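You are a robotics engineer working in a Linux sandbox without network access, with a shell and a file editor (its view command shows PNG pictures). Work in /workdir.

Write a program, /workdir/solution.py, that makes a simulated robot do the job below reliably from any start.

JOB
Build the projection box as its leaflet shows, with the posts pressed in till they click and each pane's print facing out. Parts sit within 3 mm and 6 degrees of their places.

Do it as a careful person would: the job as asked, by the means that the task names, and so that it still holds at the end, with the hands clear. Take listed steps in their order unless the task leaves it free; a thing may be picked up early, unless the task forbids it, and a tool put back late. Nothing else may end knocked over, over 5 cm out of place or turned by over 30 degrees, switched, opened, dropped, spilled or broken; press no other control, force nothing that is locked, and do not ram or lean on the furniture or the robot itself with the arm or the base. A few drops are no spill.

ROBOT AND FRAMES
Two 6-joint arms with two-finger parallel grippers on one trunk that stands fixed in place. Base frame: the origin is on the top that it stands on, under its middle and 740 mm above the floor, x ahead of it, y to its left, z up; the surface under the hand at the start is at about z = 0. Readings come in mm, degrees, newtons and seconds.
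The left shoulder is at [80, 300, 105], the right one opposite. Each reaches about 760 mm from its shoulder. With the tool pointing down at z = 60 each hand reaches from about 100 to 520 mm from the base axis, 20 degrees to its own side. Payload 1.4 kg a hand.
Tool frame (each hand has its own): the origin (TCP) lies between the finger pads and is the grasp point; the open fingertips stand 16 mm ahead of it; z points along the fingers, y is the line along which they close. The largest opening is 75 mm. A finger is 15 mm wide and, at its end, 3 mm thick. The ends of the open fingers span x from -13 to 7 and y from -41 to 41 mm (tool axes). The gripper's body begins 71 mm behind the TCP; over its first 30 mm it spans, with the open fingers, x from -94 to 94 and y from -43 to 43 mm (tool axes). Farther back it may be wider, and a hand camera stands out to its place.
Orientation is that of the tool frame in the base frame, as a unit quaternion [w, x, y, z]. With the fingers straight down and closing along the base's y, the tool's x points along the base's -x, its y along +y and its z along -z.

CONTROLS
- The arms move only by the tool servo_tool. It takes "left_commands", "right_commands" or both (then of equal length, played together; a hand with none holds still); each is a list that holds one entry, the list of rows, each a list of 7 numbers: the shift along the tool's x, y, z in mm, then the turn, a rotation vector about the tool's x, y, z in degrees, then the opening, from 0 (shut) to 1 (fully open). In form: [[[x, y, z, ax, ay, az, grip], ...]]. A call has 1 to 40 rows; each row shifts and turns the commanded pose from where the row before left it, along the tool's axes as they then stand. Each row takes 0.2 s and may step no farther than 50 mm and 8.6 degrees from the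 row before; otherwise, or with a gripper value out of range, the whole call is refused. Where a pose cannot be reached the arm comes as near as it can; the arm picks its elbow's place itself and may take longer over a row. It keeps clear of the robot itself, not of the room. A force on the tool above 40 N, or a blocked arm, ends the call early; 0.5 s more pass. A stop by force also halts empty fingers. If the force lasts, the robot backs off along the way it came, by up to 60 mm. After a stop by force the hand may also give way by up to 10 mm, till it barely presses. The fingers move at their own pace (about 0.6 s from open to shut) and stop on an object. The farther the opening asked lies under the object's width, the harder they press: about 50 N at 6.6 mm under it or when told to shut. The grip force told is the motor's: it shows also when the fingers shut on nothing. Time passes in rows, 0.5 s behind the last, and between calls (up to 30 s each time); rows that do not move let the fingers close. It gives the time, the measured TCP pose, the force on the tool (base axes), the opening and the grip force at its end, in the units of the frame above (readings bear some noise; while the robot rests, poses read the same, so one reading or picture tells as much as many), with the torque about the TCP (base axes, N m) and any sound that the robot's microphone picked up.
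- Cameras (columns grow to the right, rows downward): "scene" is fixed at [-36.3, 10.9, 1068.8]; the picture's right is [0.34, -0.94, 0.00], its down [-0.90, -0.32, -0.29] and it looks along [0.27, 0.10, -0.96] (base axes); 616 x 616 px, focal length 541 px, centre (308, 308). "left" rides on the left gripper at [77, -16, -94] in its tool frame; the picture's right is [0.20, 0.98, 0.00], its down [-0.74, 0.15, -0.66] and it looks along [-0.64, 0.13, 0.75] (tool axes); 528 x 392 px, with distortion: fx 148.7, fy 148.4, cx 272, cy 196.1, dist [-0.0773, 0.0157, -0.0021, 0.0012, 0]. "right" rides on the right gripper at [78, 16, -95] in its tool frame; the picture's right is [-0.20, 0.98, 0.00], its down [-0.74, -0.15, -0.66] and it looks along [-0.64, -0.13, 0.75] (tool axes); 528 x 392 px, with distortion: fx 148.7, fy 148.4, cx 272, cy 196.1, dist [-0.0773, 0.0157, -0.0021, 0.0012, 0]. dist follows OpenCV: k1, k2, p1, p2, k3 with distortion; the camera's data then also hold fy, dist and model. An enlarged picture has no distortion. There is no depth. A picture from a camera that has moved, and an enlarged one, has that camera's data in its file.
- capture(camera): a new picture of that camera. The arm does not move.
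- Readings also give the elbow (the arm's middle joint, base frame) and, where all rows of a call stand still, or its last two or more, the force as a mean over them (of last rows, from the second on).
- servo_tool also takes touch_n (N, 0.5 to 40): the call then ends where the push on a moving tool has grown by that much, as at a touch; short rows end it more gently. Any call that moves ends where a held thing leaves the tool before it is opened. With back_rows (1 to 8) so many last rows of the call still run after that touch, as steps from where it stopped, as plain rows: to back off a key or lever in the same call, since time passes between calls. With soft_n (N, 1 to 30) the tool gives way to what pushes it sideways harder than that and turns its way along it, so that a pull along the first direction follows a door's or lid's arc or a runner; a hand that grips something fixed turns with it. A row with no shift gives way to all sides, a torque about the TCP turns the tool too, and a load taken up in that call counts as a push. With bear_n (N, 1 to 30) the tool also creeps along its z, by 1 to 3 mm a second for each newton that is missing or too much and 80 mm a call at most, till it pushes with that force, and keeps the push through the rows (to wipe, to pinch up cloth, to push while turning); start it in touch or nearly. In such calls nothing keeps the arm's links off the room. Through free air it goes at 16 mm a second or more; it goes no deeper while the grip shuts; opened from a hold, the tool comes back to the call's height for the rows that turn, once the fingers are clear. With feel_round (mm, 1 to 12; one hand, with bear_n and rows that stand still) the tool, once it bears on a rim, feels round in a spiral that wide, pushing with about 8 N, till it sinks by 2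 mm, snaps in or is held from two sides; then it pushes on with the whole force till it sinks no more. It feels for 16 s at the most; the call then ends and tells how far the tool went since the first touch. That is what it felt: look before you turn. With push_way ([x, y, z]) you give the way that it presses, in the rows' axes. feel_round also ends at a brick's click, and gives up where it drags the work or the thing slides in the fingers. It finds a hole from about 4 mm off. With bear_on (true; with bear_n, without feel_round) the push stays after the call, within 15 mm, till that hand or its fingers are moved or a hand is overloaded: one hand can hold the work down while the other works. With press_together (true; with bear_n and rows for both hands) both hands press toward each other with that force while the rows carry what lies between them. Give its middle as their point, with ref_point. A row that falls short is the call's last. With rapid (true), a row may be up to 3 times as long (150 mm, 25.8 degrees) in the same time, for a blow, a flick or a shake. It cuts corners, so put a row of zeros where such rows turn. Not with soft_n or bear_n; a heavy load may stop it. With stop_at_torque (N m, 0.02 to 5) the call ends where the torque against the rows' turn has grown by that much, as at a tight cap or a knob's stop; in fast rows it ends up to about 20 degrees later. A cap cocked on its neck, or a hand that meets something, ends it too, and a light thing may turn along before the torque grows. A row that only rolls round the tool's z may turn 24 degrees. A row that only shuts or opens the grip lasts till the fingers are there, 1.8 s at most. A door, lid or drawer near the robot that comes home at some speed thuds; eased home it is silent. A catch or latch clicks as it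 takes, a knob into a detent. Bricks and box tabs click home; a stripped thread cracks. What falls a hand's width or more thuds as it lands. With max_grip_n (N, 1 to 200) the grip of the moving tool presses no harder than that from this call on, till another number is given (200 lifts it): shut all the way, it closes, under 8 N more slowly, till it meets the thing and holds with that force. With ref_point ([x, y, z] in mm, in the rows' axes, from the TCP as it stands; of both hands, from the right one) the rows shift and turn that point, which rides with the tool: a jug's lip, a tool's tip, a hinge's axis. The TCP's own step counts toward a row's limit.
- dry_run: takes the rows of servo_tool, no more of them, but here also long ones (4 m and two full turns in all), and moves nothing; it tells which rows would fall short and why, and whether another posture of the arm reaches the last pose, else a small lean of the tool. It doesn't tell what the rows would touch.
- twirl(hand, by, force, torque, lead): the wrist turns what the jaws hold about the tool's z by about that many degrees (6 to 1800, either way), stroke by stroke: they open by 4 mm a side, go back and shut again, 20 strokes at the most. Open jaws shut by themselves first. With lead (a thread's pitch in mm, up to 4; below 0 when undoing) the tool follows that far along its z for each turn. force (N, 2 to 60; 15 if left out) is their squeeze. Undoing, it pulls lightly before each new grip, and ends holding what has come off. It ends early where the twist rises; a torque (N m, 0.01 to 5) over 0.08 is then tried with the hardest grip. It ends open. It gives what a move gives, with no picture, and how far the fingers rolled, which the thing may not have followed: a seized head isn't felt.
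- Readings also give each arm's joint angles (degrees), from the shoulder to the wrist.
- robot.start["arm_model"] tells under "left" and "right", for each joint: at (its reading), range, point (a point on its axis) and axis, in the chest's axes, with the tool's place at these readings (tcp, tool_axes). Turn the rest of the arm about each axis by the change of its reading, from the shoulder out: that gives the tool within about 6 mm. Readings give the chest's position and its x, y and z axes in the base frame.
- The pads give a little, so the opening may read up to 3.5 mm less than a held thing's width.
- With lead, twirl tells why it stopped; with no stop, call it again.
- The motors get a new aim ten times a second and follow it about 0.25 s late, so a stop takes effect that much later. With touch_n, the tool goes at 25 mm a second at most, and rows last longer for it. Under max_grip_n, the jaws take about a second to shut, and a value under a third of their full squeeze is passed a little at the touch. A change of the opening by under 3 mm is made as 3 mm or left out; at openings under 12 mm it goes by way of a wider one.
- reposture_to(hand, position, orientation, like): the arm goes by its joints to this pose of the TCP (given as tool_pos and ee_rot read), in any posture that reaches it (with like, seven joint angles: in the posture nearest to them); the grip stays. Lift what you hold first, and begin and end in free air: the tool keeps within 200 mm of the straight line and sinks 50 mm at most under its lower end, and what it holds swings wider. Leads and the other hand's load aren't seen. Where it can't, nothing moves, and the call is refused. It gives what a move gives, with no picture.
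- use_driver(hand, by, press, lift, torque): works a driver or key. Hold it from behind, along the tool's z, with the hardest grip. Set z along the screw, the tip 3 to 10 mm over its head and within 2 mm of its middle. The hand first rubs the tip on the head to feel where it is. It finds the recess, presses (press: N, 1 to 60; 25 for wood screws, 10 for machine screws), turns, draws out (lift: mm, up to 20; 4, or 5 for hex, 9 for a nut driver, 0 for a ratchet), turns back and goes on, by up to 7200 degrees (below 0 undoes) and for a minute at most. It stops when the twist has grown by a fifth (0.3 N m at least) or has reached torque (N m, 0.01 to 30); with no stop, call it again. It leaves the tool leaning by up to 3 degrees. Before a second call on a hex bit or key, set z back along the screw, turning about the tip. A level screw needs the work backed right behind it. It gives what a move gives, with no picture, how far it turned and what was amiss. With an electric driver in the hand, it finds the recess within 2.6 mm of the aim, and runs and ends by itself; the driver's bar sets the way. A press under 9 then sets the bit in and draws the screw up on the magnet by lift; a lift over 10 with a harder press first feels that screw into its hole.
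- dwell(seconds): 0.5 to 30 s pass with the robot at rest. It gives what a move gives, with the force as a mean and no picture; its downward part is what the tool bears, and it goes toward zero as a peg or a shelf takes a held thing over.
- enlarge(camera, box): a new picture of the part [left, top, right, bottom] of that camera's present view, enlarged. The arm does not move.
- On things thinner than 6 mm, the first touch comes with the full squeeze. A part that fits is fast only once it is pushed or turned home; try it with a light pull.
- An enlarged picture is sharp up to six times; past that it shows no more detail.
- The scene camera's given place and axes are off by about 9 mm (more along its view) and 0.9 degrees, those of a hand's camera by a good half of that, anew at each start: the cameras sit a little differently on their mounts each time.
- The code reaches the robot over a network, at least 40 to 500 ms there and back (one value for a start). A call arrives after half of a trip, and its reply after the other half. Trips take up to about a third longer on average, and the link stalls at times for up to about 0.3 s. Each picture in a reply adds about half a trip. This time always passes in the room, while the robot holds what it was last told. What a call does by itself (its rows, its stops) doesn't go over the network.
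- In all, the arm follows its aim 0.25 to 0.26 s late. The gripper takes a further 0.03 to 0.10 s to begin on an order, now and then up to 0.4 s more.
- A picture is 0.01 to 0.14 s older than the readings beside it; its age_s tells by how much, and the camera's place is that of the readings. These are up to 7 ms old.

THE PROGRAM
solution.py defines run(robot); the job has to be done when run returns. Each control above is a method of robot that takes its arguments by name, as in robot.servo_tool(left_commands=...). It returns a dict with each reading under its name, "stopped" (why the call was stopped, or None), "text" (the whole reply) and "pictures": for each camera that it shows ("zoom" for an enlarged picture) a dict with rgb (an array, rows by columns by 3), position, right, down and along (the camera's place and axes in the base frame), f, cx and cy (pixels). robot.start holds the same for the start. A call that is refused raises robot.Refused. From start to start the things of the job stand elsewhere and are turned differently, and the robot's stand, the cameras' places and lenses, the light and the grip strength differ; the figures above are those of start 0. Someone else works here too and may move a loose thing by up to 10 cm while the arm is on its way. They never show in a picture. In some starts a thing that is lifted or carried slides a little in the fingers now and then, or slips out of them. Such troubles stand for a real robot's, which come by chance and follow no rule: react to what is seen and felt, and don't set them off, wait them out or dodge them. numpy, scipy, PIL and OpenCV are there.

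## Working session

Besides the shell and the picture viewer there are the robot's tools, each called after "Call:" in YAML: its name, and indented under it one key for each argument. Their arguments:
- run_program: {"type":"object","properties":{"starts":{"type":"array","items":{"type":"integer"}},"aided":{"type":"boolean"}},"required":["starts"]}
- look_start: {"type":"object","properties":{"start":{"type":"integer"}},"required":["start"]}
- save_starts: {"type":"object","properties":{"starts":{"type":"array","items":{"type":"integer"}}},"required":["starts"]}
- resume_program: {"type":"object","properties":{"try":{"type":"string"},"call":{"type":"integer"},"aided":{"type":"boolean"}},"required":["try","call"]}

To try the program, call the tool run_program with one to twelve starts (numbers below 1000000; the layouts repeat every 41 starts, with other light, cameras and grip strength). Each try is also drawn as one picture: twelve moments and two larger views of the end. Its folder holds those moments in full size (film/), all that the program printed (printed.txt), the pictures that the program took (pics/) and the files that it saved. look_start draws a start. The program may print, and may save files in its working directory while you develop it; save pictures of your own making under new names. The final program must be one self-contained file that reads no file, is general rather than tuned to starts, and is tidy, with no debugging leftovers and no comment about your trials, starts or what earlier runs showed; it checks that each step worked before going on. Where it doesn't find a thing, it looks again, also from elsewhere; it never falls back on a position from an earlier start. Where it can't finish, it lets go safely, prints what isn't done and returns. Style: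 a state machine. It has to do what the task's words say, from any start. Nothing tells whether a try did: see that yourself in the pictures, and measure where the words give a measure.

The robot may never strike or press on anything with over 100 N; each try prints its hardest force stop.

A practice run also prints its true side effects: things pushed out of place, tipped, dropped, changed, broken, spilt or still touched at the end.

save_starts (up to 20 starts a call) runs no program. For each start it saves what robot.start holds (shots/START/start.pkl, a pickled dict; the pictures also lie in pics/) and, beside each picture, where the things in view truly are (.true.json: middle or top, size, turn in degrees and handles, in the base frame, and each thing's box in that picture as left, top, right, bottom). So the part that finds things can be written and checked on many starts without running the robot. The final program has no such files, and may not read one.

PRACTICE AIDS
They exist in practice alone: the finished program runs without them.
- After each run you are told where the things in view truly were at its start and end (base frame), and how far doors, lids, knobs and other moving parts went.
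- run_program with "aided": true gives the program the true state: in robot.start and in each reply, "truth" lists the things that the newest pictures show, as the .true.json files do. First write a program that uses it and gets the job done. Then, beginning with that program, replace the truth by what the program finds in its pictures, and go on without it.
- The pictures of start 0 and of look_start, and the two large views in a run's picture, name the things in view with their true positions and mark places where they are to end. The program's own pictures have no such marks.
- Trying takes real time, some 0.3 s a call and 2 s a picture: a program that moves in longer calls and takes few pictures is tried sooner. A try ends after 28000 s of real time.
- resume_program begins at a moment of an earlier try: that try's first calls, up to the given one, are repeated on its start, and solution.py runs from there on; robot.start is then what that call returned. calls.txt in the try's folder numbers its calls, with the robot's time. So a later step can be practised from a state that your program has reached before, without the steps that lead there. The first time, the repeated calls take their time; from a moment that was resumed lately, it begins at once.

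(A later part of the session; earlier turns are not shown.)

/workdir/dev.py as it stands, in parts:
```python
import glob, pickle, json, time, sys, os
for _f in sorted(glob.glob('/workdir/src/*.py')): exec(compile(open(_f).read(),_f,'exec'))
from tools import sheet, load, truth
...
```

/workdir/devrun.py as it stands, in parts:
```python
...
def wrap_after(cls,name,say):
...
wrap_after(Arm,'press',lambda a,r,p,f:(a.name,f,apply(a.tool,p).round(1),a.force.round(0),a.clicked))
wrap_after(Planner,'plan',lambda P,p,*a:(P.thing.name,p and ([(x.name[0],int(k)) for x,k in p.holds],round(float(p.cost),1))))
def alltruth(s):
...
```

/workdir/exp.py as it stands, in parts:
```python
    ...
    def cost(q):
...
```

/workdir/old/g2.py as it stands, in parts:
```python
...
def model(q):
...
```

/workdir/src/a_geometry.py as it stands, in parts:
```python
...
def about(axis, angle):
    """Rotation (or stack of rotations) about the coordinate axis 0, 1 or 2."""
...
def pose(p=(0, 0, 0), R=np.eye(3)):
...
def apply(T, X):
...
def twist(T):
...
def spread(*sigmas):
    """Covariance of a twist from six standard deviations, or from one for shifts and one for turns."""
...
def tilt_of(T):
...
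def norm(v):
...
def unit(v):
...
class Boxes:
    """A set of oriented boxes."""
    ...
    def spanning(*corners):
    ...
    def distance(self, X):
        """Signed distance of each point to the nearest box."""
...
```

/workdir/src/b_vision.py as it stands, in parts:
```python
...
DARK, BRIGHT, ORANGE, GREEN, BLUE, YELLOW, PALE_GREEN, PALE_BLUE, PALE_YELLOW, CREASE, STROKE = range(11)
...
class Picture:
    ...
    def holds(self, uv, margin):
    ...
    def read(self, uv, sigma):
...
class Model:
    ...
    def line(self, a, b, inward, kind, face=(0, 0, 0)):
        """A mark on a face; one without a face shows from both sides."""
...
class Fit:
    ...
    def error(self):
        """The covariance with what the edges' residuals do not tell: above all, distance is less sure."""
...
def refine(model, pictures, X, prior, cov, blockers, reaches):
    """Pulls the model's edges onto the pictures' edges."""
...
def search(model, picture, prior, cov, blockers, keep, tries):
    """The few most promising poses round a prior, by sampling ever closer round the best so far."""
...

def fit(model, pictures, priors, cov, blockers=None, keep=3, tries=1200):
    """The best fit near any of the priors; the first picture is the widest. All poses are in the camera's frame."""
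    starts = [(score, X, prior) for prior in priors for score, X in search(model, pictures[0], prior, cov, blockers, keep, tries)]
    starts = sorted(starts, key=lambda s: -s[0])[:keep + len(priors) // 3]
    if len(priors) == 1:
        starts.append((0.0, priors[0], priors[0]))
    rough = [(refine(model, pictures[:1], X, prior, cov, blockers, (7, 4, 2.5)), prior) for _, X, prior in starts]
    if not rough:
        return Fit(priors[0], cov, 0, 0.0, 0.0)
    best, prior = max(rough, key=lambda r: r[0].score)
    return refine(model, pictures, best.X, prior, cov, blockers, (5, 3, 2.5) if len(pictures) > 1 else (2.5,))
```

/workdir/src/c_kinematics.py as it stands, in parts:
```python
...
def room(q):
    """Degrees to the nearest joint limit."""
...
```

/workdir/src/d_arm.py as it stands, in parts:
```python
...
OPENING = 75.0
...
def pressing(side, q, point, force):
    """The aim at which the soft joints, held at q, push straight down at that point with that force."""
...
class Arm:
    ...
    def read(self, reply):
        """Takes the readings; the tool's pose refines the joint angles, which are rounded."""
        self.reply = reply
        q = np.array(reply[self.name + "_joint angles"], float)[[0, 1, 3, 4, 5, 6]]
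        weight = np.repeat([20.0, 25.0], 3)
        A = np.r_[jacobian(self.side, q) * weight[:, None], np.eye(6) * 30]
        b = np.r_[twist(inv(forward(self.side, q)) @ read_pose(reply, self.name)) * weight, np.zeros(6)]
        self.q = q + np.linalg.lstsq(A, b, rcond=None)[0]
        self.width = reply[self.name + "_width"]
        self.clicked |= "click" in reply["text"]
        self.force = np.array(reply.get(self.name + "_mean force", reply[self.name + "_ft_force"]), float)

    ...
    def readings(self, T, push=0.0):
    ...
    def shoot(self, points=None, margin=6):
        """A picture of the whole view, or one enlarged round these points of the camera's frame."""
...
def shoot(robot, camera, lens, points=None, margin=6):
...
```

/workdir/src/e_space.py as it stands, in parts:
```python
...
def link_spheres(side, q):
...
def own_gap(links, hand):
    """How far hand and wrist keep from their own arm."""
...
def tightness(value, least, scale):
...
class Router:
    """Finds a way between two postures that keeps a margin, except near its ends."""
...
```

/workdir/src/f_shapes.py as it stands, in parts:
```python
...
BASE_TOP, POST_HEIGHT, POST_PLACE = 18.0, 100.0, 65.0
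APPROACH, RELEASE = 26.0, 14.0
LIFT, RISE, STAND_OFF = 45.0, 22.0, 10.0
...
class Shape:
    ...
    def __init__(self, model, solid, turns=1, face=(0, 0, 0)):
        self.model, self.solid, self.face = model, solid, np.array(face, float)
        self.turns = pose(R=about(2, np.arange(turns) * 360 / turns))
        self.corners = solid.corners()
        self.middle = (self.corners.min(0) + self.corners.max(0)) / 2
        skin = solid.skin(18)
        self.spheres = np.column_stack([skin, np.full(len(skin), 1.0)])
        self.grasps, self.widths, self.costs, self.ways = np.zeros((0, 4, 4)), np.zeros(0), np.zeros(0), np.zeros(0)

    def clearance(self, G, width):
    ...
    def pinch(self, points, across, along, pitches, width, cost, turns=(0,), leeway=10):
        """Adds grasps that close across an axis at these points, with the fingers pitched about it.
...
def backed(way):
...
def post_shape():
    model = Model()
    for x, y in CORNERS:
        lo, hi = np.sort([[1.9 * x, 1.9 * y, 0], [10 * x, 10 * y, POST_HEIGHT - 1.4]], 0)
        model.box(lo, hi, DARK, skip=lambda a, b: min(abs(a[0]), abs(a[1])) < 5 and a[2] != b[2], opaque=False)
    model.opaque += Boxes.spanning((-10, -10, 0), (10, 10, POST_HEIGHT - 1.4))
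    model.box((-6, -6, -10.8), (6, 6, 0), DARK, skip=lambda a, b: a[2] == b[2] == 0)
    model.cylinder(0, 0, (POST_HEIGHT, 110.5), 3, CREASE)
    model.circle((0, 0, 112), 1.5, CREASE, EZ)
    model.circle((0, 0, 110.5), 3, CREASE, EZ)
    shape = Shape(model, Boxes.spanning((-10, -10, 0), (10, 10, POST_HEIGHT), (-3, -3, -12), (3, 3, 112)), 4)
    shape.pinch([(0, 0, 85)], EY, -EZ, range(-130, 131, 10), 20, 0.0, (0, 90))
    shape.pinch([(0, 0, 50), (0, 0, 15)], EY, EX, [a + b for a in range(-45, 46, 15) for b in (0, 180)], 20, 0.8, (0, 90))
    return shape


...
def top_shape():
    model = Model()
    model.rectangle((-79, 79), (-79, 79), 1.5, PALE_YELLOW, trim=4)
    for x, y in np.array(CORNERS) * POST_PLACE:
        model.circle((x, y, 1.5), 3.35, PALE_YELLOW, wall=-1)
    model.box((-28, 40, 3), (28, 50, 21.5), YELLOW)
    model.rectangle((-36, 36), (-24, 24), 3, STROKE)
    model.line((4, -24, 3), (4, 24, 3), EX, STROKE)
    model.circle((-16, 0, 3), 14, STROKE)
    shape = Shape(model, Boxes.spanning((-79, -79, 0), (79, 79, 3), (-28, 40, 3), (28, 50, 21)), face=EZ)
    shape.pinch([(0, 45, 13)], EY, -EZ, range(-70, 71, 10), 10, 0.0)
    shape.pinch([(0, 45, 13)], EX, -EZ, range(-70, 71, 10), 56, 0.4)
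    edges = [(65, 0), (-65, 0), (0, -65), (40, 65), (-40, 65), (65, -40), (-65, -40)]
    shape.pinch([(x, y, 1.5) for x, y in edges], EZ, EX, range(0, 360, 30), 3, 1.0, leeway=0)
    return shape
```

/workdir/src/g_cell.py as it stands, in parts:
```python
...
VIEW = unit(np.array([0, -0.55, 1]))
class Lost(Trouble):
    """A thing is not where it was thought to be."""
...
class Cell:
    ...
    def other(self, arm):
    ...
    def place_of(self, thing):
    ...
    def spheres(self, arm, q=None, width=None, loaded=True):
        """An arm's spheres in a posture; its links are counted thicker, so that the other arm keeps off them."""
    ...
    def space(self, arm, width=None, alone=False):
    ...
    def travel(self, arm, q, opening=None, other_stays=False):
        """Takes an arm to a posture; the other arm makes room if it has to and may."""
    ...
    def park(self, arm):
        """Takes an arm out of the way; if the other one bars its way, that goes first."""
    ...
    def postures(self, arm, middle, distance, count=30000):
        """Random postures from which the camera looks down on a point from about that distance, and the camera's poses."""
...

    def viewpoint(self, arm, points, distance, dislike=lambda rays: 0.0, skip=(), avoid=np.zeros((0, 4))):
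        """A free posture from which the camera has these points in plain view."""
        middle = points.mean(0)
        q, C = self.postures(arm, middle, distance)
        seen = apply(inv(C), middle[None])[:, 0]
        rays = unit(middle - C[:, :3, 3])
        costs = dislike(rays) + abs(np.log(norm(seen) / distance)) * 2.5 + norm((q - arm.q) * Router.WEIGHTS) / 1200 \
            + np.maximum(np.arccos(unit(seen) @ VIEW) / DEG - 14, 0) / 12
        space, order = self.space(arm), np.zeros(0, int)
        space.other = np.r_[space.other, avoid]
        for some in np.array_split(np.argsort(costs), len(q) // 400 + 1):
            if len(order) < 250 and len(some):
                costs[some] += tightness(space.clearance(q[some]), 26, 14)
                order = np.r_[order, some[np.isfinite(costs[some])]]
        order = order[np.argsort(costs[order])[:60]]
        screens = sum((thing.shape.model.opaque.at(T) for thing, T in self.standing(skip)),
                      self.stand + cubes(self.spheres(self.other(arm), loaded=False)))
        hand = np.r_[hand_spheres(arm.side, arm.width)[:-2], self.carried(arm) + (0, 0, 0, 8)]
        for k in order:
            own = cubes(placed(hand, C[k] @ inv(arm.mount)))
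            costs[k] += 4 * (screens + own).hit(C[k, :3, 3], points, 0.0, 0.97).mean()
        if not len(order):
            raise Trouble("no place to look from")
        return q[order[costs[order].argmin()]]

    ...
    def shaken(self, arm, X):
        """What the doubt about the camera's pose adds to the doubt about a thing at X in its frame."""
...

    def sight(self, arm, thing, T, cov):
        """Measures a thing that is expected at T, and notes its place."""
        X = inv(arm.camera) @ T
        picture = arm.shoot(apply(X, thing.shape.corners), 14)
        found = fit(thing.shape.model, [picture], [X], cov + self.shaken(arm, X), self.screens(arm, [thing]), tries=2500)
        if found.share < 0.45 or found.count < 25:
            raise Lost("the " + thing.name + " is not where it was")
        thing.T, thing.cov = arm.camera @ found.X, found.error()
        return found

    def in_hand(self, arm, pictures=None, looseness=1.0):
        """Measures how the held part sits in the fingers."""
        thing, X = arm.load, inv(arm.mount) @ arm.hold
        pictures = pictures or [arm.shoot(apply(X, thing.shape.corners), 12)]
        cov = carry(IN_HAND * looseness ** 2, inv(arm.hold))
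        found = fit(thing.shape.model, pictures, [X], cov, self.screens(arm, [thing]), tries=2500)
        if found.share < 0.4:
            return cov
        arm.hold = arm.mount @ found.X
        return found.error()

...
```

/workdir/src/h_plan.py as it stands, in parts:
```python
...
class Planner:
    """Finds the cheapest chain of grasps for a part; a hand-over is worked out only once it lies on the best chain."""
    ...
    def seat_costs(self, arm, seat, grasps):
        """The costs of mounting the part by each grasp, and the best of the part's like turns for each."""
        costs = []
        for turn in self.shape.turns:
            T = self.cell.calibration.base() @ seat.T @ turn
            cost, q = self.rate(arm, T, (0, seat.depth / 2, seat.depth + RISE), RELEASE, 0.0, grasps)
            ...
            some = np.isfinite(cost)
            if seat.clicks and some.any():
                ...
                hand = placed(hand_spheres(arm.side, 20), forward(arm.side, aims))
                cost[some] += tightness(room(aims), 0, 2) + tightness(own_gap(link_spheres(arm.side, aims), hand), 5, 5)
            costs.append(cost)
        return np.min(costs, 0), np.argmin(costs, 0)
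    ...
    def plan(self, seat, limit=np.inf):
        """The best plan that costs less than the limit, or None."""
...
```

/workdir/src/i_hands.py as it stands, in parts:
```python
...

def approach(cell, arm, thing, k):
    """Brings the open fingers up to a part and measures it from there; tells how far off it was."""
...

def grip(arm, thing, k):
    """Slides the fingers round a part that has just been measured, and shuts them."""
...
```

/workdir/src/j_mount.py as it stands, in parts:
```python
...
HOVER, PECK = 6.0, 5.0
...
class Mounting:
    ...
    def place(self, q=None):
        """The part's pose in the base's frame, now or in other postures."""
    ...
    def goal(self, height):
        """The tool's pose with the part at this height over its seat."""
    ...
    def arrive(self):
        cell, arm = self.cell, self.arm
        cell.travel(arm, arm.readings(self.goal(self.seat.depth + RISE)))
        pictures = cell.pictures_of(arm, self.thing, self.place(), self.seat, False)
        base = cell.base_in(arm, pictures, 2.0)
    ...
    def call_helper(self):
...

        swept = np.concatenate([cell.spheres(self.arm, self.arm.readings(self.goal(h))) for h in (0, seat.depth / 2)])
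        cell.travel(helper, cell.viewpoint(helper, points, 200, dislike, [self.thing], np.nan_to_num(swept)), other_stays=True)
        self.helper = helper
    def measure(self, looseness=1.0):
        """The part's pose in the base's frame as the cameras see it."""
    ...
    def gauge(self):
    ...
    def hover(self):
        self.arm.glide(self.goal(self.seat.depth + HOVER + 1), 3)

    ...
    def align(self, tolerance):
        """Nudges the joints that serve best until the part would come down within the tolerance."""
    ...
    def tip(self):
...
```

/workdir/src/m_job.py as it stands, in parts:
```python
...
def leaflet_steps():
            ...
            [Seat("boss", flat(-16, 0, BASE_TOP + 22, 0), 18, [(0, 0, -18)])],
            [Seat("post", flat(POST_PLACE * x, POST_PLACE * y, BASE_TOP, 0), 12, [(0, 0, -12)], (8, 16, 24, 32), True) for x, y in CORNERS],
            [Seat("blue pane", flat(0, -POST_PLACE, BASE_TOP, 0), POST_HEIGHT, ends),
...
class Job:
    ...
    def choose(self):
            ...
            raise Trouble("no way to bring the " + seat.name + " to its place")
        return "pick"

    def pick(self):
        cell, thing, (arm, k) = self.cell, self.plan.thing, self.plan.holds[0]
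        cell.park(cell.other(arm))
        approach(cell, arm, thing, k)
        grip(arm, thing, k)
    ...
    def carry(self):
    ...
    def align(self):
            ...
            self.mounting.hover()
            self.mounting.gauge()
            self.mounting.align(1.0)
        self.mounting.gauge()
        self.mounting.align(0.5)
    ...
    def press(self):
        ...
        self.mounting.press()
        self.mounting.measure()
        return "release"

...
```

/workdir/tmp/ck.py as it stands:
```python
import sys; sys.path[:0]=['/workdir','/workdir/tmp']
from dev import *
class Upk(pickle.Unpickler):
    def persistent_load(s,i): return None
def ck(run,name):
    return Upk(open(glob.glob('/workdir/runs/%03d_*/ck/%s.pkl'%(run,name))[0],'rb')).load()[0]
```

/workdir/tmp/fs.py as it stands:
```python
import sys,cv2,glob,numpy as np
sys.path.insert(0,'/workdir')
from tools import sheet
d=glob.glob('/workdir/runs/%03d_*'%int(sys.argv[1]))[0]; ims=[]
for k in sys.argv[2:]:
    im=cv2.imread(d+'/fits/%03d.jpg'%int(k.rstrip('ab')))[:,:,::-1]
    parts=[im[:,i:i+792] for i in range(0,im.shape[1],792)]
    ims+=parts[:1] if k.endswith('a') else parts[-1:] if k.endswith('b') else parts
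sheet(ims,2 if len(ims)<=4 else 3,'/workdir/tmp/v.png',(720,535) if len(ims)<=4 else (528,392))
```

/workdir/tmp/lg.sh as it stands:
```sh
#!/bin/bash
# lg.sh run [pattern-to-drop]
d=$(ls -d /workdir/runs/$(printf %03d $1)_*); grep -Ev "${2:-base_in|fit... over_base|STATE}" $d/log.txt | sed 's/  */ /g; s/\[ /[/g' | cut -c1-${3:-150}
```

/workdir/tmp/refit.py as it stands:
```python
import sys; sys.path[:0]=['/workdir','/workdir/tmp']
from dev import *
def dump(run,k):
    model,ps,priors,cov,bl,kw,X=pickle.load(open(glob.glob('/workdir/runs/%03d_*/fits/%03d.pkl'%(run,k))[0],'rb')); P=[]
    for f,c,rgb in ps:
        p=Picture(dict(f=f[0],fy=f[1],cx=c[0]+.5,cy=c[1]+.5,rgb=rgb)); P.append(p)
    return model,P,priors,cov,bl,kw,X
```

```bash
cd /workdir; python3 - <<'E'
def sub(f,*pairs):
    p='/workdir/src/'+f; s=open(p).read()
    for a,b in zip(pairs[::2],pairs[1::2]):
        assert a in s,(f,a); s=s.replace(a,b)
    open(p,'w').write(s)
import inspect; open('/workdir/tmp/ed.py','w').write('''def sub(f,*pairs):
    p='/workdir/src/'+f if '/' not in f else f; s=open(p).read()
    for a,b in zip(pairs[::2],pairs[1::2]):
        assert a in s,(f,a); s=s.replace(a,b)
    open(p,'w').write(s)
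def cut(f,start,end,new):
    p='/workdir/src/'+f if '/' not in f else f; s=open(p).read(); a=s.index(start); b=s.index(end,a) if end else len(s)
    open(p,'w').write(s[:a]+new+s[b:])
''')
E
cd tmp; python3 - <<'E'
from ed import *
sub('d_arm.py','"click" in reply["text"]','any(sound in reply["text"] for sound in ("snap", "click"))')
sub('f_shapes.py','''    model.opaque += Boxes.spanning((-10, -10, 0), (10, 10, POST_HEIGHT - 1.4))
''','''    for R, side in itertools.product(about(2, (0, 90, 180, 270)), (-1, 1)):
        model.line(R @ (10, 1.9 * side, 1), R @ (10, 1.9 * side, POST_HEIGHT - 3), R @ (0, -side, 0), CREASE, R @ EX)
    model.opaque += Boxes.spanning((-10, -10, 0), (10, 10, POST_HEIGHT - 1.4))
''','(0, 45, 13)], EY','(0, 45, 17)], EY','(0, 45, 13)], EX','(0, 45, 17)], EX',
'''    shape.pinch([(0, 0, 85)], EY''','''    shape.socket = Boxes.spanning((-13, -13, -13), (13, 13, -0.3))
    shape.pinch([(0, 0, 85)], EY''',
'''        self.turns = pose(''','''        self.socket = Boxes()
        self.turns = pose(''')
cut('b_vision.py','def fit(model',None,'''def fit(model, pictures, priors, cov, blockers=None, keep=4, tries=1200):
    """The best fit near any of the priors; the first picture is the widest. All poses are in the camera's frame."""
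    def rough(X, prior):
        return refine(model, pictures[:1], X, prior, cov, blockers, (7, 4, 2.5)), prior

    starts = [(score, X, prior) for prior in priors for score, X in search(model, pictures[0], prior, cov, blockers, keep, tries)]
    starts = sorted(starts, key=lambda s: -s[0])[:keep + len(priors) // 3]
    fits = [rough(X, prior) for _, X, prior in starts + [(0.0, priors[0], priors[0])] * (len(priors) == 1 or not starts)]
    best, prior = max(fits, key=lambda r: r[0].score)
    if best.share < 0.93:
        fits += [rough(X, prior) for _, X in search(model, pictures[0], best.X, cov / 4, blockers, keep, tries)]
        best, prior = max(fits, key=lambda r: r[0].score)
    return refine(model, pictures, best.X, prior, cov, blockers, (5, 3, 2.5) if len(pictures) > 1 else (2.5,))
''')
sub('h_plan.py','''                cost[some] += tightness(room(aims), 0, 2) + tightness(own_gap(link_spheres(arm.side, aims), hand), 5, 5)
''','''                gaps = np.minimum(own_gap(link_spheres(arm.side, aims), hand), (self.cell.stand.distance(hand[..., :3]) - hand[..., 3]).min(-1) + 15)
                cost[some] += tightness(room(aims), 0, 2) + tightness(gaps, 5, 5)
''')
sub('g_cell.py','''skip=(), avoid=np.zeros((0, 4))):''','''skip=(), avoid=np.zeros((0, 4)), near=None):''',
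'''norm((q - arm.q) * Router.WEIGHTS) / 1200 \\
            + np.maximum(np.arccos(unit(seen) @ VIEW) / DEG - 14, 0) / 12
''','''np.maximum(np.arccos(unit(seen) @ VIEW) / DEG - 14, 0) / 12
        costs += norm((q - arm.q) * Router.WEIGHTS) / 1200 if near is None else norm((q - near) * Router.WEIGHTS) / 350
''','''            costs[k] += 4 * (screens + own).hit(C[k, :3, 3], points, 0.0, 0.97).mean()
''','''            costs[k] += 4 * (screens + own).hit(C[k, :3, 3], points, 0.0, 0.97).mean() + screens.hit(C[k, :3, 3], points, 1.03, 3.0).mean()
''')
cut('g_cell.py','    def sight(self','    def in_hand','''    def sight(self, arm, thing, T, cov):
        """Measures a thing that is expected at T with that covariance, and notes its place."""
        X, screens = inv(arm.camera) @ T, self.screens(arm, [thing])
        if self.other(arm).load is not thing and tilt_of(T) < 10:
            screens += thing.shape.socket.at(X)
        picture = arm.shoot(apply(X, thing.shape.corners), 10 + 2 * cov[:3, :3].trace() ** 0.5 * arm.lens["f"] / norm(X[:3, 3]))
        found = fit(thing.shape.model, [picture], [X], cov, screens, tries=2500)
        if found.share < 0.5 or found.count < 25:
            raise Lost("the " + thing.name + " is not where it was")
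        thing.T, thing.cov = arm.camera @ found.X, found.error()
        return found

    def doubt(self, arm, thing):
        """How unsure a thing's place is, seen from an arm's present posture."""
        return thing.cov + self.shaken(arm, inv(arm.camera) @ self.place_of(thing)) + carry(spread(2.5, 1.0), pose(thing.shape.middle))

''')
cut('i_hands.py','def approach(','def grip(','''def stand_off(arm, shape, T, k):
    return arm.readings(T @ shape.grasps[k] @ backed(shape.ways[k] + STAND_OFF))


def locate(cell, arm, thing, k):
    """Measures a loose part from a posture like the one that will take it."""
    shape = thing.shape
    face = thing.T[:3, :3] @ shape.face
    points = apply(thing.T, shape.corners + 0.2 * (shape.middle - shape.corners))
    cell.travel(arm, cell.viewpoint(arm, points, 230, lambda rays: 6 * np.maximum(0.45 * norm(face) - abs(rays @ face), 0), [thing],
                                    near=stand_off(arm, shape, thing.T, k)))
    cell.sight(arm, thing, thing.T, cell.doubt(arm, thing))


def approach(cell, arm, thing, k):
    """Brings the open fingers up to a part and measures it from there; tells how far off it was."""
    shape, T, passed = thing.shape, cell.place_of(thing), cell.other(arm).load is thing
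    cell.travel(arm, stand_off(arm, shape, T, k), min(shape.widths[k] + APPROACH, OPENING), passed)
    cell.sight(arm, thing, T, cell.doubt(arm, thing) if passed else thing.cov + carry(spread(3.0, 1.0), pose(shape.middle)))
    return twist(inv(T @ shape.grasps[k]) @ thing.T @ shape.grasps[k])


''')
sub('j_mount.py','''        cell.travel(arm, arm.readings(self.goal(self.seat.depth + RISE)))
''','''        q = arm.readings(np.array([self.goal(self.seat.depth + RISE + more) for more in (24, 12, 0)]))
        cell.travel(arm, q[np.argmax(np.r_[(room(q) > 3) & (cell.space(arm, alone=True).clearance(q) > 8), True][:-1] | (np.arange(3) == 2))])
''','self.seat.depth + HOVER + 1), 3)','self.seat.depth + HOVER + 4), 3)',
'''        swept = np.concatenate([cell.spheres(self.arm, self.arm.readings(self.goal(h))) for h in (0, seat.depth / 2)])
''','''        postures = [self.arm.readings(self.goal(h)) for h in (0, seat.depth / 2)]
        postures += [pressing(self.arm.side, postures[0], self.tip(), force) for force in seat.forces[1::2]]
        swept = np.concatenate([cell.spheres(self.arm, q) for q in postures])
''')
sub('j_mount.py','q[np.argmax(np.r_[(room(q) > 3) & (cell.space(arm, alone=True).clearance(q) > 8), True][:-1] | (np.arange(3) == 2))]','np.r_[q[(room(q) > 3) & (cell.space(arm, alone=True).clearance(q) > 8)], q[-1:]][0]')
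sub('m_job.py','''        return "pick"

    def pick(self):
        cell, thing, (arm, k) = self.cell, self.plan.thing, self.plan.holds[0]
        cell.park(cell.other(arm))
''','''        return "locate"

    def locate(self):
        cell, thing, (arm, k) = self.cell, self.plan.thing, self.plan.holds[0]
        cell.park(cell.other(arm))
        locate(cell, arm, thing, k)
        self.plan = Planner(cell, thing).plan(self.plan.seat)
        return "pick" if self.plan.holds[0][0] is arm else "locate"

    def pick(self):
        cell, thing, (arm, k) = self.cell, self.plan.thing, self.plan.holds[0]
''','''        self.mounting.gauge()
        self.mounting.align(0.5)
''','''        if self.mounting.misses or (self.mounting.arm.q != q).any():
            self.mounting.gauge()
        self.mounting.align(0.5)
''','''            self.mounting.align(1.0)
''','''            q = self.mounting.arm.q
            self.mounting.align(1.0)
''','''        self.mounting.measure()
''','',"(8, 16, 24, 32)","(10, 17, 24, 31)")
sub('/workdir/devrun.py',"wrap_after(Planner,'plan',lambda P,p,*a:(P.thing.name,p and ([(x.name[0],int(k)) for x,k in p.holds],round(float(p.cost),1))))","wrap_after(Planner,'plan',lambda P,p,*a:(P.thing.name,p and ([(x.name[0],int(k),int(np.arccos(-P.shape.grasps[k][2,2].clip(-1,1))/DEG)) for x,k in p.holds],round(float(p.cost),1))))")
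E
cd ..; echo '{"truth":1,"dump":1}' > tmp/cfg.json; python3 -c "
from dev import *
s=top_shape(); print(s.costs[:30], s.ways[:30])"
```

```text
[0.1 0.2 0.2 0.2 0.2 0.2 0.2 0.2 0.2 0.1 0.1 0.1 0.1 0.1 0.1 0.2 0.2 0.2 0.2 0.2 0.2 0.2 0.2 0.1 0.5 0.6 0.6 0.9 0.6 0.6] [55. 50. 45. 40. 40. 35. 35. 30. 30. 30. 30. 30. 30. 30. 30. 30. 30. 35. 35. 40. 40. 45. 50. 55. 30. 30. 30. 30. 30. 30.]
```

Call:
run_program:
  starts: [0,5,6]
  aided: true

```text
start 0: the program ran to its end; ended at 1238 s after 531 calls; force stops 0; side effects: views pane0 is still touched; picture: runs/034_start0/film.png
truly, at the start (base frame, mm): projection base middle [217.0, 118.0, 15.0], turned -81.0 degrees; orange step block middle [189.0, 394.0, 35.0], turned -72.0 degrees; orange round boss middle [326.0, 329.0, 28.0], turned 105.0 degrees; blue pane middle [306.0, -189.0, 57.0], turned -95.0 degrees; green pane middle [391.0, -197.0, 57.0], turned -95.0 degrees; yellow pane middle [346.0, 542.0, 23.0], turned -139.0 degrees; grooved post middle [225.0, -101.0, 70.0], turned -95.0 degrees; grooved post middle [220.0, -161.0, 70.0], turned -95.0 degrees; grooved post middle [214.0, -221.0, 70.0], turned -95.0 degrees; grooved post middle [209.0, -281.0, 70.0], turned -95.0 degrees; parts board middle [332.0, -201.0, 14.0], turned -95.0 degrees; parts board middle [302.0, 454.0, 13.0], turned -81.0 degrees; projection box leaflet middle [619.0, 104.0, 133.0], turned -91.0 degrees
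truly, at the end (base frame, mm): projection base middle [217.0, 118.0, 15.0], turned -81.0 degrees; orange step block middle [217.0, 118.0, 45.0], turned -81.0 degrees; orange round boss middle [214.0, 134.0, 42.0], turned -19.0 degrees; blue pane middle [152.0, 118.0, 168.0], turned -81.0 degrees; green pane middle [227.0, 54.0, 67.0], turned 9.0 degrees; yellow pane middle [346.0, 542.0, 23.0], turned -139.0 degrees; grooved post middle [291.0, 63.0, 68.0], turned -82.0 degrees; grooved post middle [271.0, 192.0, 68.0], turned 8.0 degrees; grooved post middle [162.0, 43.0, 68.0], turned 9.0 degrees; grooved post middle [145.0, 175.0, 70.0], turned 9.0 degrees; parts board middle [302.0, 454.0, 13.0], turned -81.0 degrees; parts board middle [331.0, -201.0, 14.0], turned -95.0 degrees; projection box leaflet middle [619.0, 104.0, 133.0], turned -91.0 degrees
ry: state=job.step(state) if hasattr(job,'step') and not CFG.get('raw') else getattr(job,state)()
                                                                                  ~~~~~~~~~~~~~~~~~~^^
  File "/workdir/src/m_job.py", line 97, in insert
    raise Trouble("missed")
dev.Trouble: missed

start 5: the program ran to its end; ended at 126 s after 35 calls; force stops 0; side effects: none; picture: runs/034_start5/film.png
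truly, at the start (base frame, mm): projection base middle [331.0, 51.0, 15.0], turned -166.0 degrees; orange step block middle [273.0, 279.0, 35.0], turned -62.0 degrees; orange round boss middle [308.0, 464.0, 20.0], turned -119.0 degrees; blue pane middle [319.0, -298.0, 57.0], turned -91.0 degrees; green pane middle [403.0, -300.0, 57.0], turned -91.0 degrees; yellow pane middle [466.0, 335.0, 21.0], turned 83.0 degrees; grooved post middle [232.0, -217.0, 70.0], turned -91.0 degrees; grooved post middle [231.0, -277.0, 70.0], turned -91.0 degrees; grooved post middle [230.0, -337.0, 70.0], turned -91.0 degrees; grooved post middle [229.0, -397.0, 70.0], turned -91.0 degrees; parts board middle [345.0, -309.0, 14.0], turned -91.0 degrees; parts board middle [320.0, 322.0, 13.0], turned -89.0 degrees; projection box leaflet middle [626.0, 10.0, 133.0], turned -90.0 degrees
truly, at the end (base frame, mm): projection base middle [331.0, 51.0, 15.0], turned -166.0 degrees; orange step block middle [242.0, 329.0, 35.0], turned -61.0 degrees; orange round boss middle [308.0, 464.0, 20.0], turned -119.0 degrees; blue pane middle [319.0, -298.0, 57.0], turned -91.0 degrees; green pane middle [403.0, -300.0, 57.0], turned -91.0 degrees; yellow pane middle [466.0, 335.0, 21.0], turned 83.0 degrees; grooved post middle [232.0, -217.0, 70.0], turned -91.0 degrees; grooved post middle [231.0, -277.0, 70.0], turned -91.0 degrees; grooved post middle [230.0, -337.0, 70.0], turned -91.0 degrees; grooved post middle [229.0, -397.0, 70.0], turned -91.0 degrees; parts board middle [320.0, 322.0, 13.0], turned -89.0 degrees; parts board middle [345.0, -309.0, 14.0], turned -91.0 degrees; projection box leaflet middle [626.0, 10.0, 133.0], turned -90.0 degrees
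 pose(shape.middle)))
    ~~~~~~~~~~^^^^^^^^^^^^^^^^^^^^^^^^^^^^^^^^^^^^^^^^^^^^^^^^^^^^^^^^^^^^^^^^^^^^^^^^^^^^^^^^^^^^^^^^^^^^^^^^^^^^^^^^^^^^^^
  File "/workdir/src/g_cell.py", line 177, in sight
    raise Lost("the " + thing.name + " is not where it was")
dev.Lost: the block is not where it was

start 6: the program ran to its end; ended at 411 s after 215 calls; force stops 0; side effects: views post0 is still touched; picture: runs/034_start6/film.png
truly, at the start (base frame, mm): projection base middle [210.0, 67.0, 15.0], turned 153.0 degrees; orange step block middle [189.0, 286.0, 34.0], turned 128.0 degrees; orange round boss middle [303.0, 330.0, 28.0], turned -179.0 degrees; blue pane middle [330.0, -245.0, 57.0], turned -90.0 degrees; green pane middle [415.0, -245.0, 57.0], turned -90.0 degrees; yellow pane middle [450.0, 419.0, 26.0], turned 135.0 degrees; grooved post middle [241.0, -165.0, 70.0], turned -90.0 degrees; grooved post middle [241.0, -225.0, 70.0], turned -90.0 degrees; grooved post middle [241.0, -285.0, 70.0], turned -90.0 degrees; grooved post middle [241.0, -345.0, 70.0], turned -90.0 degrees; parts board middle [356.0, -255.0, 14.0], turned -90.0 degrees; parts board middle [356.0, 375.0, 13.0], turned -90.0 degrees; projection box leaflet middle [626.0, 60.0, 133.0], turned -90.0 degrees
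truly, at the end (base frame, mm): projection base middle [210.0, 67.0, 15.0], turned 153.0 degrees; orange step block middle [210.0, 67.0, 45.0], turned 153.0 degrees; orange round boss middle [224.0, 59.0, 42.0], turned 94.0 degrees; blue pane middle [330.0, -245.0, 57.0], turned -90.0 degrees; green pane middle [415.0, -245.0, 57.0], turned -90.0 degrees; yellow pane middle [450.0, 419.0, 26.0], turned 135.0 degrees; grooved post middle [284.0, 76.0, 81.0], turned -31.0 degrees; grooved post middle [241.0, -225.0, 70.0], turned -90.0 degrees; parts board middle [356.0, -255.0, 14.0], turned -90.0 degrees; projection box leaflet middle [626.0, 60.0, 133.0], turned -90.0 degrees; parts board middle [356.0, 375.0, 13.0], turned -90.0 degrees
ry: state=job.step(state) if hasattr(job,'step') and not CFG.get('raw') else getattr(job,state)()
                                                                                  ~~~~~~~~~~~~~~~~~~^^
  File "/workdir/src/m_job.py", line 97, in insert
    raise Trouble("missed")
dev.Trouble: missed
```

```bash
cd /workdir; for r in 34 35 36; do echo == $r; tmp/lg.sh $r "base_in|over_base|None$|landing|gauge|hover|align|arrive|lower|press (l|r)|STATE [^c]|STATE ca|fingers" 120; done
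```

```text
== 34
/workdir/runs/034_start6/log.txt: 33 115.9 STATE choose (real 95 s)
/workdir/runs/034_start6/log.txt: 33 115.9 plan block ([('l', 61, 15)], 1.7)
/workdir/runs/034_start6/log.txt: 35 120.2 fit013 sight l block share 1.00 n 273 moved [5.1 -12.5 0.2 -9. 6.6 2.3] d 229
/workdir/runs/034_start6/log.txt: 35 120.2 plan block ([('l', 63, 29)], 3.7)
/workdir/runs/034_start6/log.txt: 37 123.4 fit014 sight l block share 0.94 n 295 moved [-0.1 1.8 0.4 0.5 0.1 0.1] d 212 
/workdir/runs/034_start6/log.txt: 43 133.1 fit015 in_hand l block share 0.89 n 263 moved [0.4 0.2 0.8 0.1 -0.1 -0.1] d 1
/workdir/runs/034_start6/log.txt: 43 133.1 plan block ([('l', 63, 29)], 0.6)
/workdir/runs/034_start6/log.txt: 45 139.9 fit017 in_hand l block share 0.94 n 170 moved [-0.1 0. -0.1 0.1 0. -0. ] d 16
/workdir/runs/034_start6/log.txt: 62 166.7 peck True gaps [0.4 -0.1 6.7] rot [-0.8 -3.2 0.5] F [0. 1. 0.] w 31.4
/workdir/runs/034_start6/log.txt: 65 170.6 press False gaps [0.4 1.9 0.6] rot [-0.1 0. 0. ] F [1. 2. 2.] w 31.4
/workdir/runs/034_start6/log.txt: 67 175.4 STATE choose (real 173 s)
/workdir/runs/034_start6/log.txt: 67 175.4 plan boss ([('l', 56, 0)], 0.7)
/workdir/runs/034_start6/log.txt: 70 184.7 fit026 sight l boss share 0.92 n 133 moved [-0.4 -11.5 6.9 -1.8 1.5 0.1] d 23
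/workdir/runs/034_start6/log.txt: 70 184.7 plan boss ([('l', 56, 0)], 0.7)
/workdir/runs/034_start6/log.txt: 72 188.1 fit027 sight l boss share 0.92 n 143 moved [0.6 -1.2 -3.2 -0.4 -0.7 0. ] d 17
/workdir/runs/034_start6/log.txt: 78 197.1 fit028 in_hand l boss share 0.86 n 154 moved [-0.7 -1. -1.5 2.7 -0.7 0. ] d 1
/workdir/runs/034_start6/log.txt: 78 197.1 plan boss ([('l', 56, 0)], 0.7)
/workdir/runs/034_start6/log.txt: 80 203.7 fit030 in_hand l boss share 0.91 n 68 moved [-0. 0. 0.2 -1.5 0.8 -0. ] d 138 
/workdir/runs/034_start6/log.txt: 98 231.8 peck True gaps [0.6 -0.1 11.9] rot [-1.7 -1.6 -0.1] F [-0. 1. 1.] w 26.3
/workdir/runs/034_start6/log.txt:101 236.0 press False gaps [-0.2 0.5 0.2] rot [-0.6 0.3 -0.4] F [1. -0. 4.] w 26.3
/workdir/runs/034_start6/log.txt:103 239.9 STATE choose (real 250 s)
/workdir/runs/034_start6/log.txt:103 239.9 plan post ([('l', 40, 29)], 0.4)
/workdir/runs/034_start6/log.txt:106 248.4 fit039 sight l post share 0.85 n 433 moved [-11.4 10.8 0.3 -0.2 -0.1 1.3] d 2
/workdir/runs/034_start6/log.txt:106 248.4 plan post ([('l', 40, 29)], 0.4)
/workdir/runs/034_start6/log.txt:108 253.1 fit040 sight l post share 0.85 n 450 moved [-0.9 -0.2 0.4 0.2 -0.6 -1.1] d 23
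/workdir/runs/034_start6/log.txt:120 270.3 fit041 in_hand l post share 0.85 n 351 moved [0.7 0.4 -0.8 0.2 -0. -0.1] d 17
/workdir/runs/034_start6/log.txt:120 270.3 plan post ([('l', 40, 29)], 0.4)
/workdir/runs/034_start6/log.txt:122 275.6 fit043 in_hand l post share 0.92 n 213 moved [0.1 -0. -0. -0.1 0. 0.1] d 174 
/workdir/runs/034_start6/log.txt:148 320.7 peck False gaps [1.1 2.4 12. ] rot [-5.6 -0.8 -4.6] F [-1. 1. 4.] w 19.3
/workdir/runs/034_start6/log.txt:149 322.3 coax False gaps [1.1 1.7 11.9] rot [-6.1 -0.6 -4.8] F [1. 0. 8.] w 19.3
/workdir/runs/034_start6/log.txt:152 325.8 back_off gaps [-0.1 5.2 17.2] rot [-5.7 0.4 -5. ] F [1. -1. 1.] w 19.3
/workdir/runs/034_start6/log.txt:169 348.7 peck False gaps [0.8 3.1 12.9] rot [-10.6 0.7 -5.7] F [-3. 3. 6.] w 19.3
/workdir/runs/034_start6/log.txt:170 350.3 coax False gaps [1.3 3. 12.8] rot [-10.7 0.7 -5.9] F [1. 0. 7.] w 19.3
/workdir/runs/034_start6/log.txt:173 353.8 back_off gaps [0.7 5.5 14.9] rot [-10.5 1.1 -6. ] F [1. -2. 0.] w 19.3
/workdir/runs/034_start6/log.txt:190 377.6 peck False gaps [0. 3.8 13.4] rot [-14.9 2.4 -4.9] F [-3. 3. 5.] w 19.3
/workdir/runs/034_start6/log.txt:191 379.2 coax False gaps [0.5 3.6 13.1] rot [-15.3 2.4 -5.1] F [-0. 1. 6.] w 19.3
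/workdir/runs/034_start6/log.txt:194 382.7 back_off gaps [0.1 5.2 13.6] rot [-15.2 2.7 -4.8] F [1. -1. 0.] w 19.3
/workdir/runs/034_start6/log.txt:211 405.9 peck False gaps [-0.6 2.4 12.9] rot [-17.1 2.9 -3.4] F [-2. 3. 5.] w 19.3
/workdir/runs/034_start6/log.txt:212 407.4 coax False gaps [0.4 2.7 12.6] rot [-17.4 2.9 -3.6] F [1. 0. 6.] w 19.3
/workdir/runs/034_start6/log.txt:215 411.0 back_off gaps [-0.7 4.7 15.3] rot [-17.1 3.6 -3.2] F [1. -2. 1.] w 19.3
/workdir/runs/034_start6/log.txt:215 411.0 Traceback (most recent call last):
/workdir/runs/034_start6/log.txt: File "/workdir/devrun.py", line 85, in run
/workdir/runs/034_start6/log.txt: try: state=job.step(state) if hasattr(job,'step') and not CFG.get('raw') else getattr(
/workdir/runs/034_start6/log.txt: ~~~~~~~~~~~~~~~~~~^^
/workdir/runs/034_start6/log.txt: File "/workdir/src/m_job.py", line 97, in insert
/workdir/runs/034_start6/log.txt: raise Trouble("missed")
/workdir/runs/034_start6/log.txt:dev.Trouble: missed
/workdir/runs/034_start6/log.txt:
== 35
== 36grep: /workdir/runs/034_start0: Is a directory
grep: /workdir/runs/034_start5: Is a directory
ls: cannot access '/workdir/runs/035_*': No such file or directory
grep: /log.txt: No such file or directory
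ls: cannot access '/workdir/runs/036_*': No such file or directory
grep: /log.txt: No such file or directory
```

```bash
cd /workdir; cat > tmp/lg.sh <<'E'
#!/bin/bash
# lg.sh run_start from to [pattern-to-drop] [width]
r=${1%_*}; s=${1#*_}; d=/workdir/runs/$(printf %03d $r)_start$s
awk -v a=${2:-0} -v b=${3:-9999} '{if ($1 ~ /^[0-9]+$/) n=$1; if (n>=a && n<=b) print}' $d/log.txt | grep -Ev "${4:-base_in|fit... over_base|STATE|None$}" | sed -E 's/^ *([0-9]+) +[0-9.]+/\1/; s/  */ /g; s/\[ /[/g; s/ [0-9.]+s$//' | cut -c1-${5:-130}
E
sed -i "s#^d=glob.*#r,s=sys.argv[1].split('_'); d='/workdir/runs/%03d_start%s'%(int(r),s); ims=[]#" tmp/fs.py
sed -i "s#glob.glob('/workdir/runs/%03d_\*/ck/%s.pkl'%(run,name))\[0\]#'/workdir/runs/%03d_start%s/ck/%s.pkl'%(int(run.split('_')[0]),run.split('_')[1],name)#" tmp/ck.py
sed -i "s#glob.glob('/workdir/runs/%03d_\*/fits/%03d.pkl'%(run,k))\[0\]#'/workdir/runs/%03d_start%s/fits/%03d.pkl'%(int(run.split('_')[0]),run.split('_')[1],k)#" tmp/refit.py
tmp/lg.sh 34_6 122 148; echo; tmp/lg.sh 34_0 100 999 "base_in|over_base|None$|landing|gauge|hover|align|arrive|lower|STATE [^c]|STATE ca|fingers|in_hand|sight|back_off|text" 110
```

```text
122 fit043 in_hand l post share 0.92 n 213 moved [0.1 -0. -0. -0.1 0. 0.1] d 174
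122 arrive gaps [3.7 3.9 54.2] rot [0.2 -0.7 -0.7] F [1. -1. 0.] w 19.3
124 hover gaps [3.8 2.4 19.9] rot [-0.2 -0.6 -0.5] F [1. -0. 1.] w 19.3
126 over_base left [3.4 1.5 19.9] [-1.3 0.4 179.4] sig [0.9 0.3 1. 0.3 0.5 0.7]
128 over_base right [3.6 2. 20. ] [-2. 0.6 179.3] sig [0.3 1.5 0.9 0.8 0.3 0.3]
128 gauge gaps [3.7 1.5 19.8] rot [-0.2 -1.2 -0.6] F [1. -0. 1.] w 19.3
131 align True gaps [-1.9 1. 17.5] rot [-1.4 -0.6 -2. ] F [1. 1. -0.] w 19.3
131 align landing [[-0.3, 0.6]]
133 over_base left [-2.1 0.6 16.9] [-0.6 2.3 178.2] sig [0.9 0.3 1. 0.3 0.6 0.8]
135 over_base right [-2. 1.2 17. ] [-1.2 2.5 178. ] sig [0.3 1.5 0.9 0.8 0.3 0.3]
135 gauge gaps [-2. 0.3 16.8] rot [-1.5 -0.7 -1.9] F [1. 1. -0.] w 19.3
147 align False gaps [-1.1 2. 18.5] rot [-5.1 0.4 -4.3] F [1. -0. 0.] w 19.3
147 align landing [[0.7, 1.4]]
148 peck False gaps [1.1 2.4 12. ] rot [-5.6 -0.8 -4.6] F [-1. 1. 4.] w 19.3

106 peck True gaps [-0.5 -0.3 11.6] rot [-2.3 3.1 -1.1] F [-0. -1. 0.] w 26.6
108 press left 6 [226.6 125.1 20.5] [0. -0. 8.] False
109 press False gaps [0.8 -0.7 0.6] rot [-0.1 0. -0.4] F [-4. 1. 4.] w 26.6
111 STATE choose (real 279 s)
111 plan post ([('l', 40, 29)], 0.4)
114 plan post ([('l', 36, 39)], 0.6)
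123 plan post ([('l', 36, 39)], 0.5)
143 peck True gaps [-0.4 -0.5 5.8] rot [-0.7 0.3 -0.1] F [-1. 0. -0.] w 19.4
145 press left 10 [302. 54.6 6.9] [-0. 0. 12.] False
146 press left 17 [300.3 57.1 2.6] [-0. 0. 20.] True
147 press True gaps [-0.5 -0.4 0.8] rot [-0.3 -0.2 0.1] F [-1. 1. 2.] w 19.4
149 STATE choose (real 400 s)
149 plan post ([('l', 40, 29)], 0.4)
152 plan post ([('l', 40, 29)], 0.4)
165 plan post ([('l', 40, 29)], 0.4)
203 peck True gaps [-0.4 -0.3 7.4] rot [-4.8 -0.8 1.3] F [-2. 0. 4.] w 19.4
205 press left 10 [284.3 181.7 6.1] [-1. -1. 15.] False
206 press left 17 [282.6 183.5 3.5] [-2. -0. 22.] False
207 press left 24 [280.8 183.6 1.5] [-3. -1. 28.] True
208 press True gaps [1.2 -0.4 0.5] rot [-0.1 -0.7 -0.8] F [-3. -2. 5.] w 19.4
210 STATE choose (real 569 s)
210 plan post ([('r', 41, 29)], 0.8)
213 plan post ([('r', 41, 29)], 1.9)
221 plan post ([('r', 41, 29)], 0.4)
238 peck True gaps [0. -0.6 8.7] rot [-1.3 -1.8 1.8] F [-0. 0. 1.] w 19.4
240 press right 10 [171.9 33.1 5.6] [-0. 0. 12.] False
241 press right 17 [170.8 29.6 2.2] [-2. 1. 20.] True
242 press True gaps [-0.1 -0.3 0.5] rot [-0.3 0.3 0.2] F [-1. 1. 3.] w 19.4
244 STATE choose (real 699 s)
244 plan post ([('r', 49, 9), ('l', 182, 105), ('r', 45, 20)], 8.3)
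247 plan post ([('r', 49, 9), ('l', 182, 105), ('r', 45, 20)], 8.6)
258 plan post ([('r', 49, 9), ('l', 182, 105), ('r', 45, 20)], 6.4)
274 plan post ([('l', 182, 105), ('r', 45, 20)], 3.0)
287 plan post ([('r', 45, 20)], 0.5)
326 peck False gaps [7. -2.7 9.9] rot [0.4 2.8 -2.5] F [-1. -2. 3.] w 19.4
327 press right 3.0 [154.8 157.5 15.5] [0. 3. 9.] True
327 coax False gaps [7.2 -2.9 9.5] rot [0.4 2.9 -2.4] F [0. 3. 9.] w 19.4
347 peck False gaps [2.6 -1.3 9.6] rot [0.5 4.4 -3.3] F [-1. -1. 1.] w 19.4
348 press right 3.0 [156.8 161. 11.1] [0. 2. 5.] True
348 coax True gaps [4. -0.4 5.1] rot [0.8 4.1 -3.1] F [0. 2. 5.] w 19.4
350 press right 10 [156.5 159.2 2.3] [0. 3. 13.] False
351 press right 17 [155.9 155.3 -1.2] [-1. 2. 20.] False
352 press right 24 [155.4 153.6 -6.6] [-1. 2. 26.] False
353 press right 31 [155.3 153.3 -8.8] [-1. 4. 34.] False
354 press False gaps [2.7 -0. -2.6] rot [-0.2 0.6 -1.7] F [-1. 4. 8.] w 19.4
356 STATE choose (real 1073 s)
356 plan green pane ([('r', 46, 34), ('l', 135, 150), ('r', 104, 39)], 8.3)
359 plan green pane ([('r', 46, 34), ('l', 135, 150), ('r', 104, 39)], 8.3)
369 plan green pane ([('r', 46, 34), ('l', 135, 150), ('r', 104, 39)], 8.2)
385 plan green pane ([('l', 135, 150), ('r', 104, 39)], 4.1)
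402 plan green pane ([('r', 104, 39)], 1.6)
428 peck False gaps [-0.6 0.2 98.1] rot [-0.3 -0.3 -0.1] F [0. 1. 2.] w 6.2
429 press right 3.0 [236.6 43.2 108.9] [0. 2. 3.] False
429 coax True gaps [0.4 -0.3 90.9] rot [-0.6 -1. 0.5] F [0. 2. 3.] w 6.2
431 press right 6 [236. 44.1 17.3] [-1. 1. 8.] False
432 press False gaps [-0.8 0.5 0.3] rot [0.2 -0. 0.9] F [-0. 1. 2.] w 6.2
434 STATE choose (real 1309 s)
434 plan blue pane ([('r', 47, 34)], 0.5)
437 plan blue pane ([('r', 47, 34)], 0.5)
448 plan blue pane ([('r', 47, 34)], 0.5)
481 peck False gaps [0.2 -1. 102.7] rot [-0.8 -0.1 0.4] F [-2. -4. 1.] w 6.2
482 press right 3.0 [164.2 99.8 120.7] [0. -1. 6.] False
482 coax False gaps [0.6 -0.4 102.7] rot [-0.6 -0.2 0.3] F [0. -1. 6.] w 6.2
498 peck False gaps [-0.3 -0.5 102.5] rot [-1. 0.2 -0. ] F [-2. -2. 3.] w 6.2
499 press right 3.0 [164.7 100.4 119.9] [0. -1. 6.] False
499 coax False gaps [0.1 0.1 101.9] rot [-0.8 0. -0. ] F [0. -1. 6.] w 6.2
515 peck False gaps [-0.2 -1.3 102.3] rot [-1. 0.2 0.1] F [-2. -2. 2.] w 6.2
516 press right 3.0 [163.5 99.6 119.6] [-0. -1. 5.] False
516 coax False gaps [0.7 -1.1 101.6] rot [-0.9 -0.1 -0. ] F [-0. -1. 5.] w 6.2
527 peck False gaps [0.2 -1.1 102.3] rot [-0.8 0.4 0.2] F [-1. -2. 2.] w 6.2
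528 press right 3.0 [164.2 99.2 119.8] [-0. -0. 6.] False
528 coax False gaps [1.2 -0.5 101.8] rot [-0.7 0.2 0.1] F [-0. -0. 6.] w 6.2
531 Traceback (most recent call last):
 File "/workdir/devrun.py", line 85, in run
 try: state=job.step(state) if hasattr(job,'step') and not CFG.get('raw') else getattr(job,state)()
 ~~~~~~~~~~~~~~~~~~^^
 File "/workdir/src/m_job.py", line 97, in insert
 raise Trouble("missed")
dev.Trouble: missed
```

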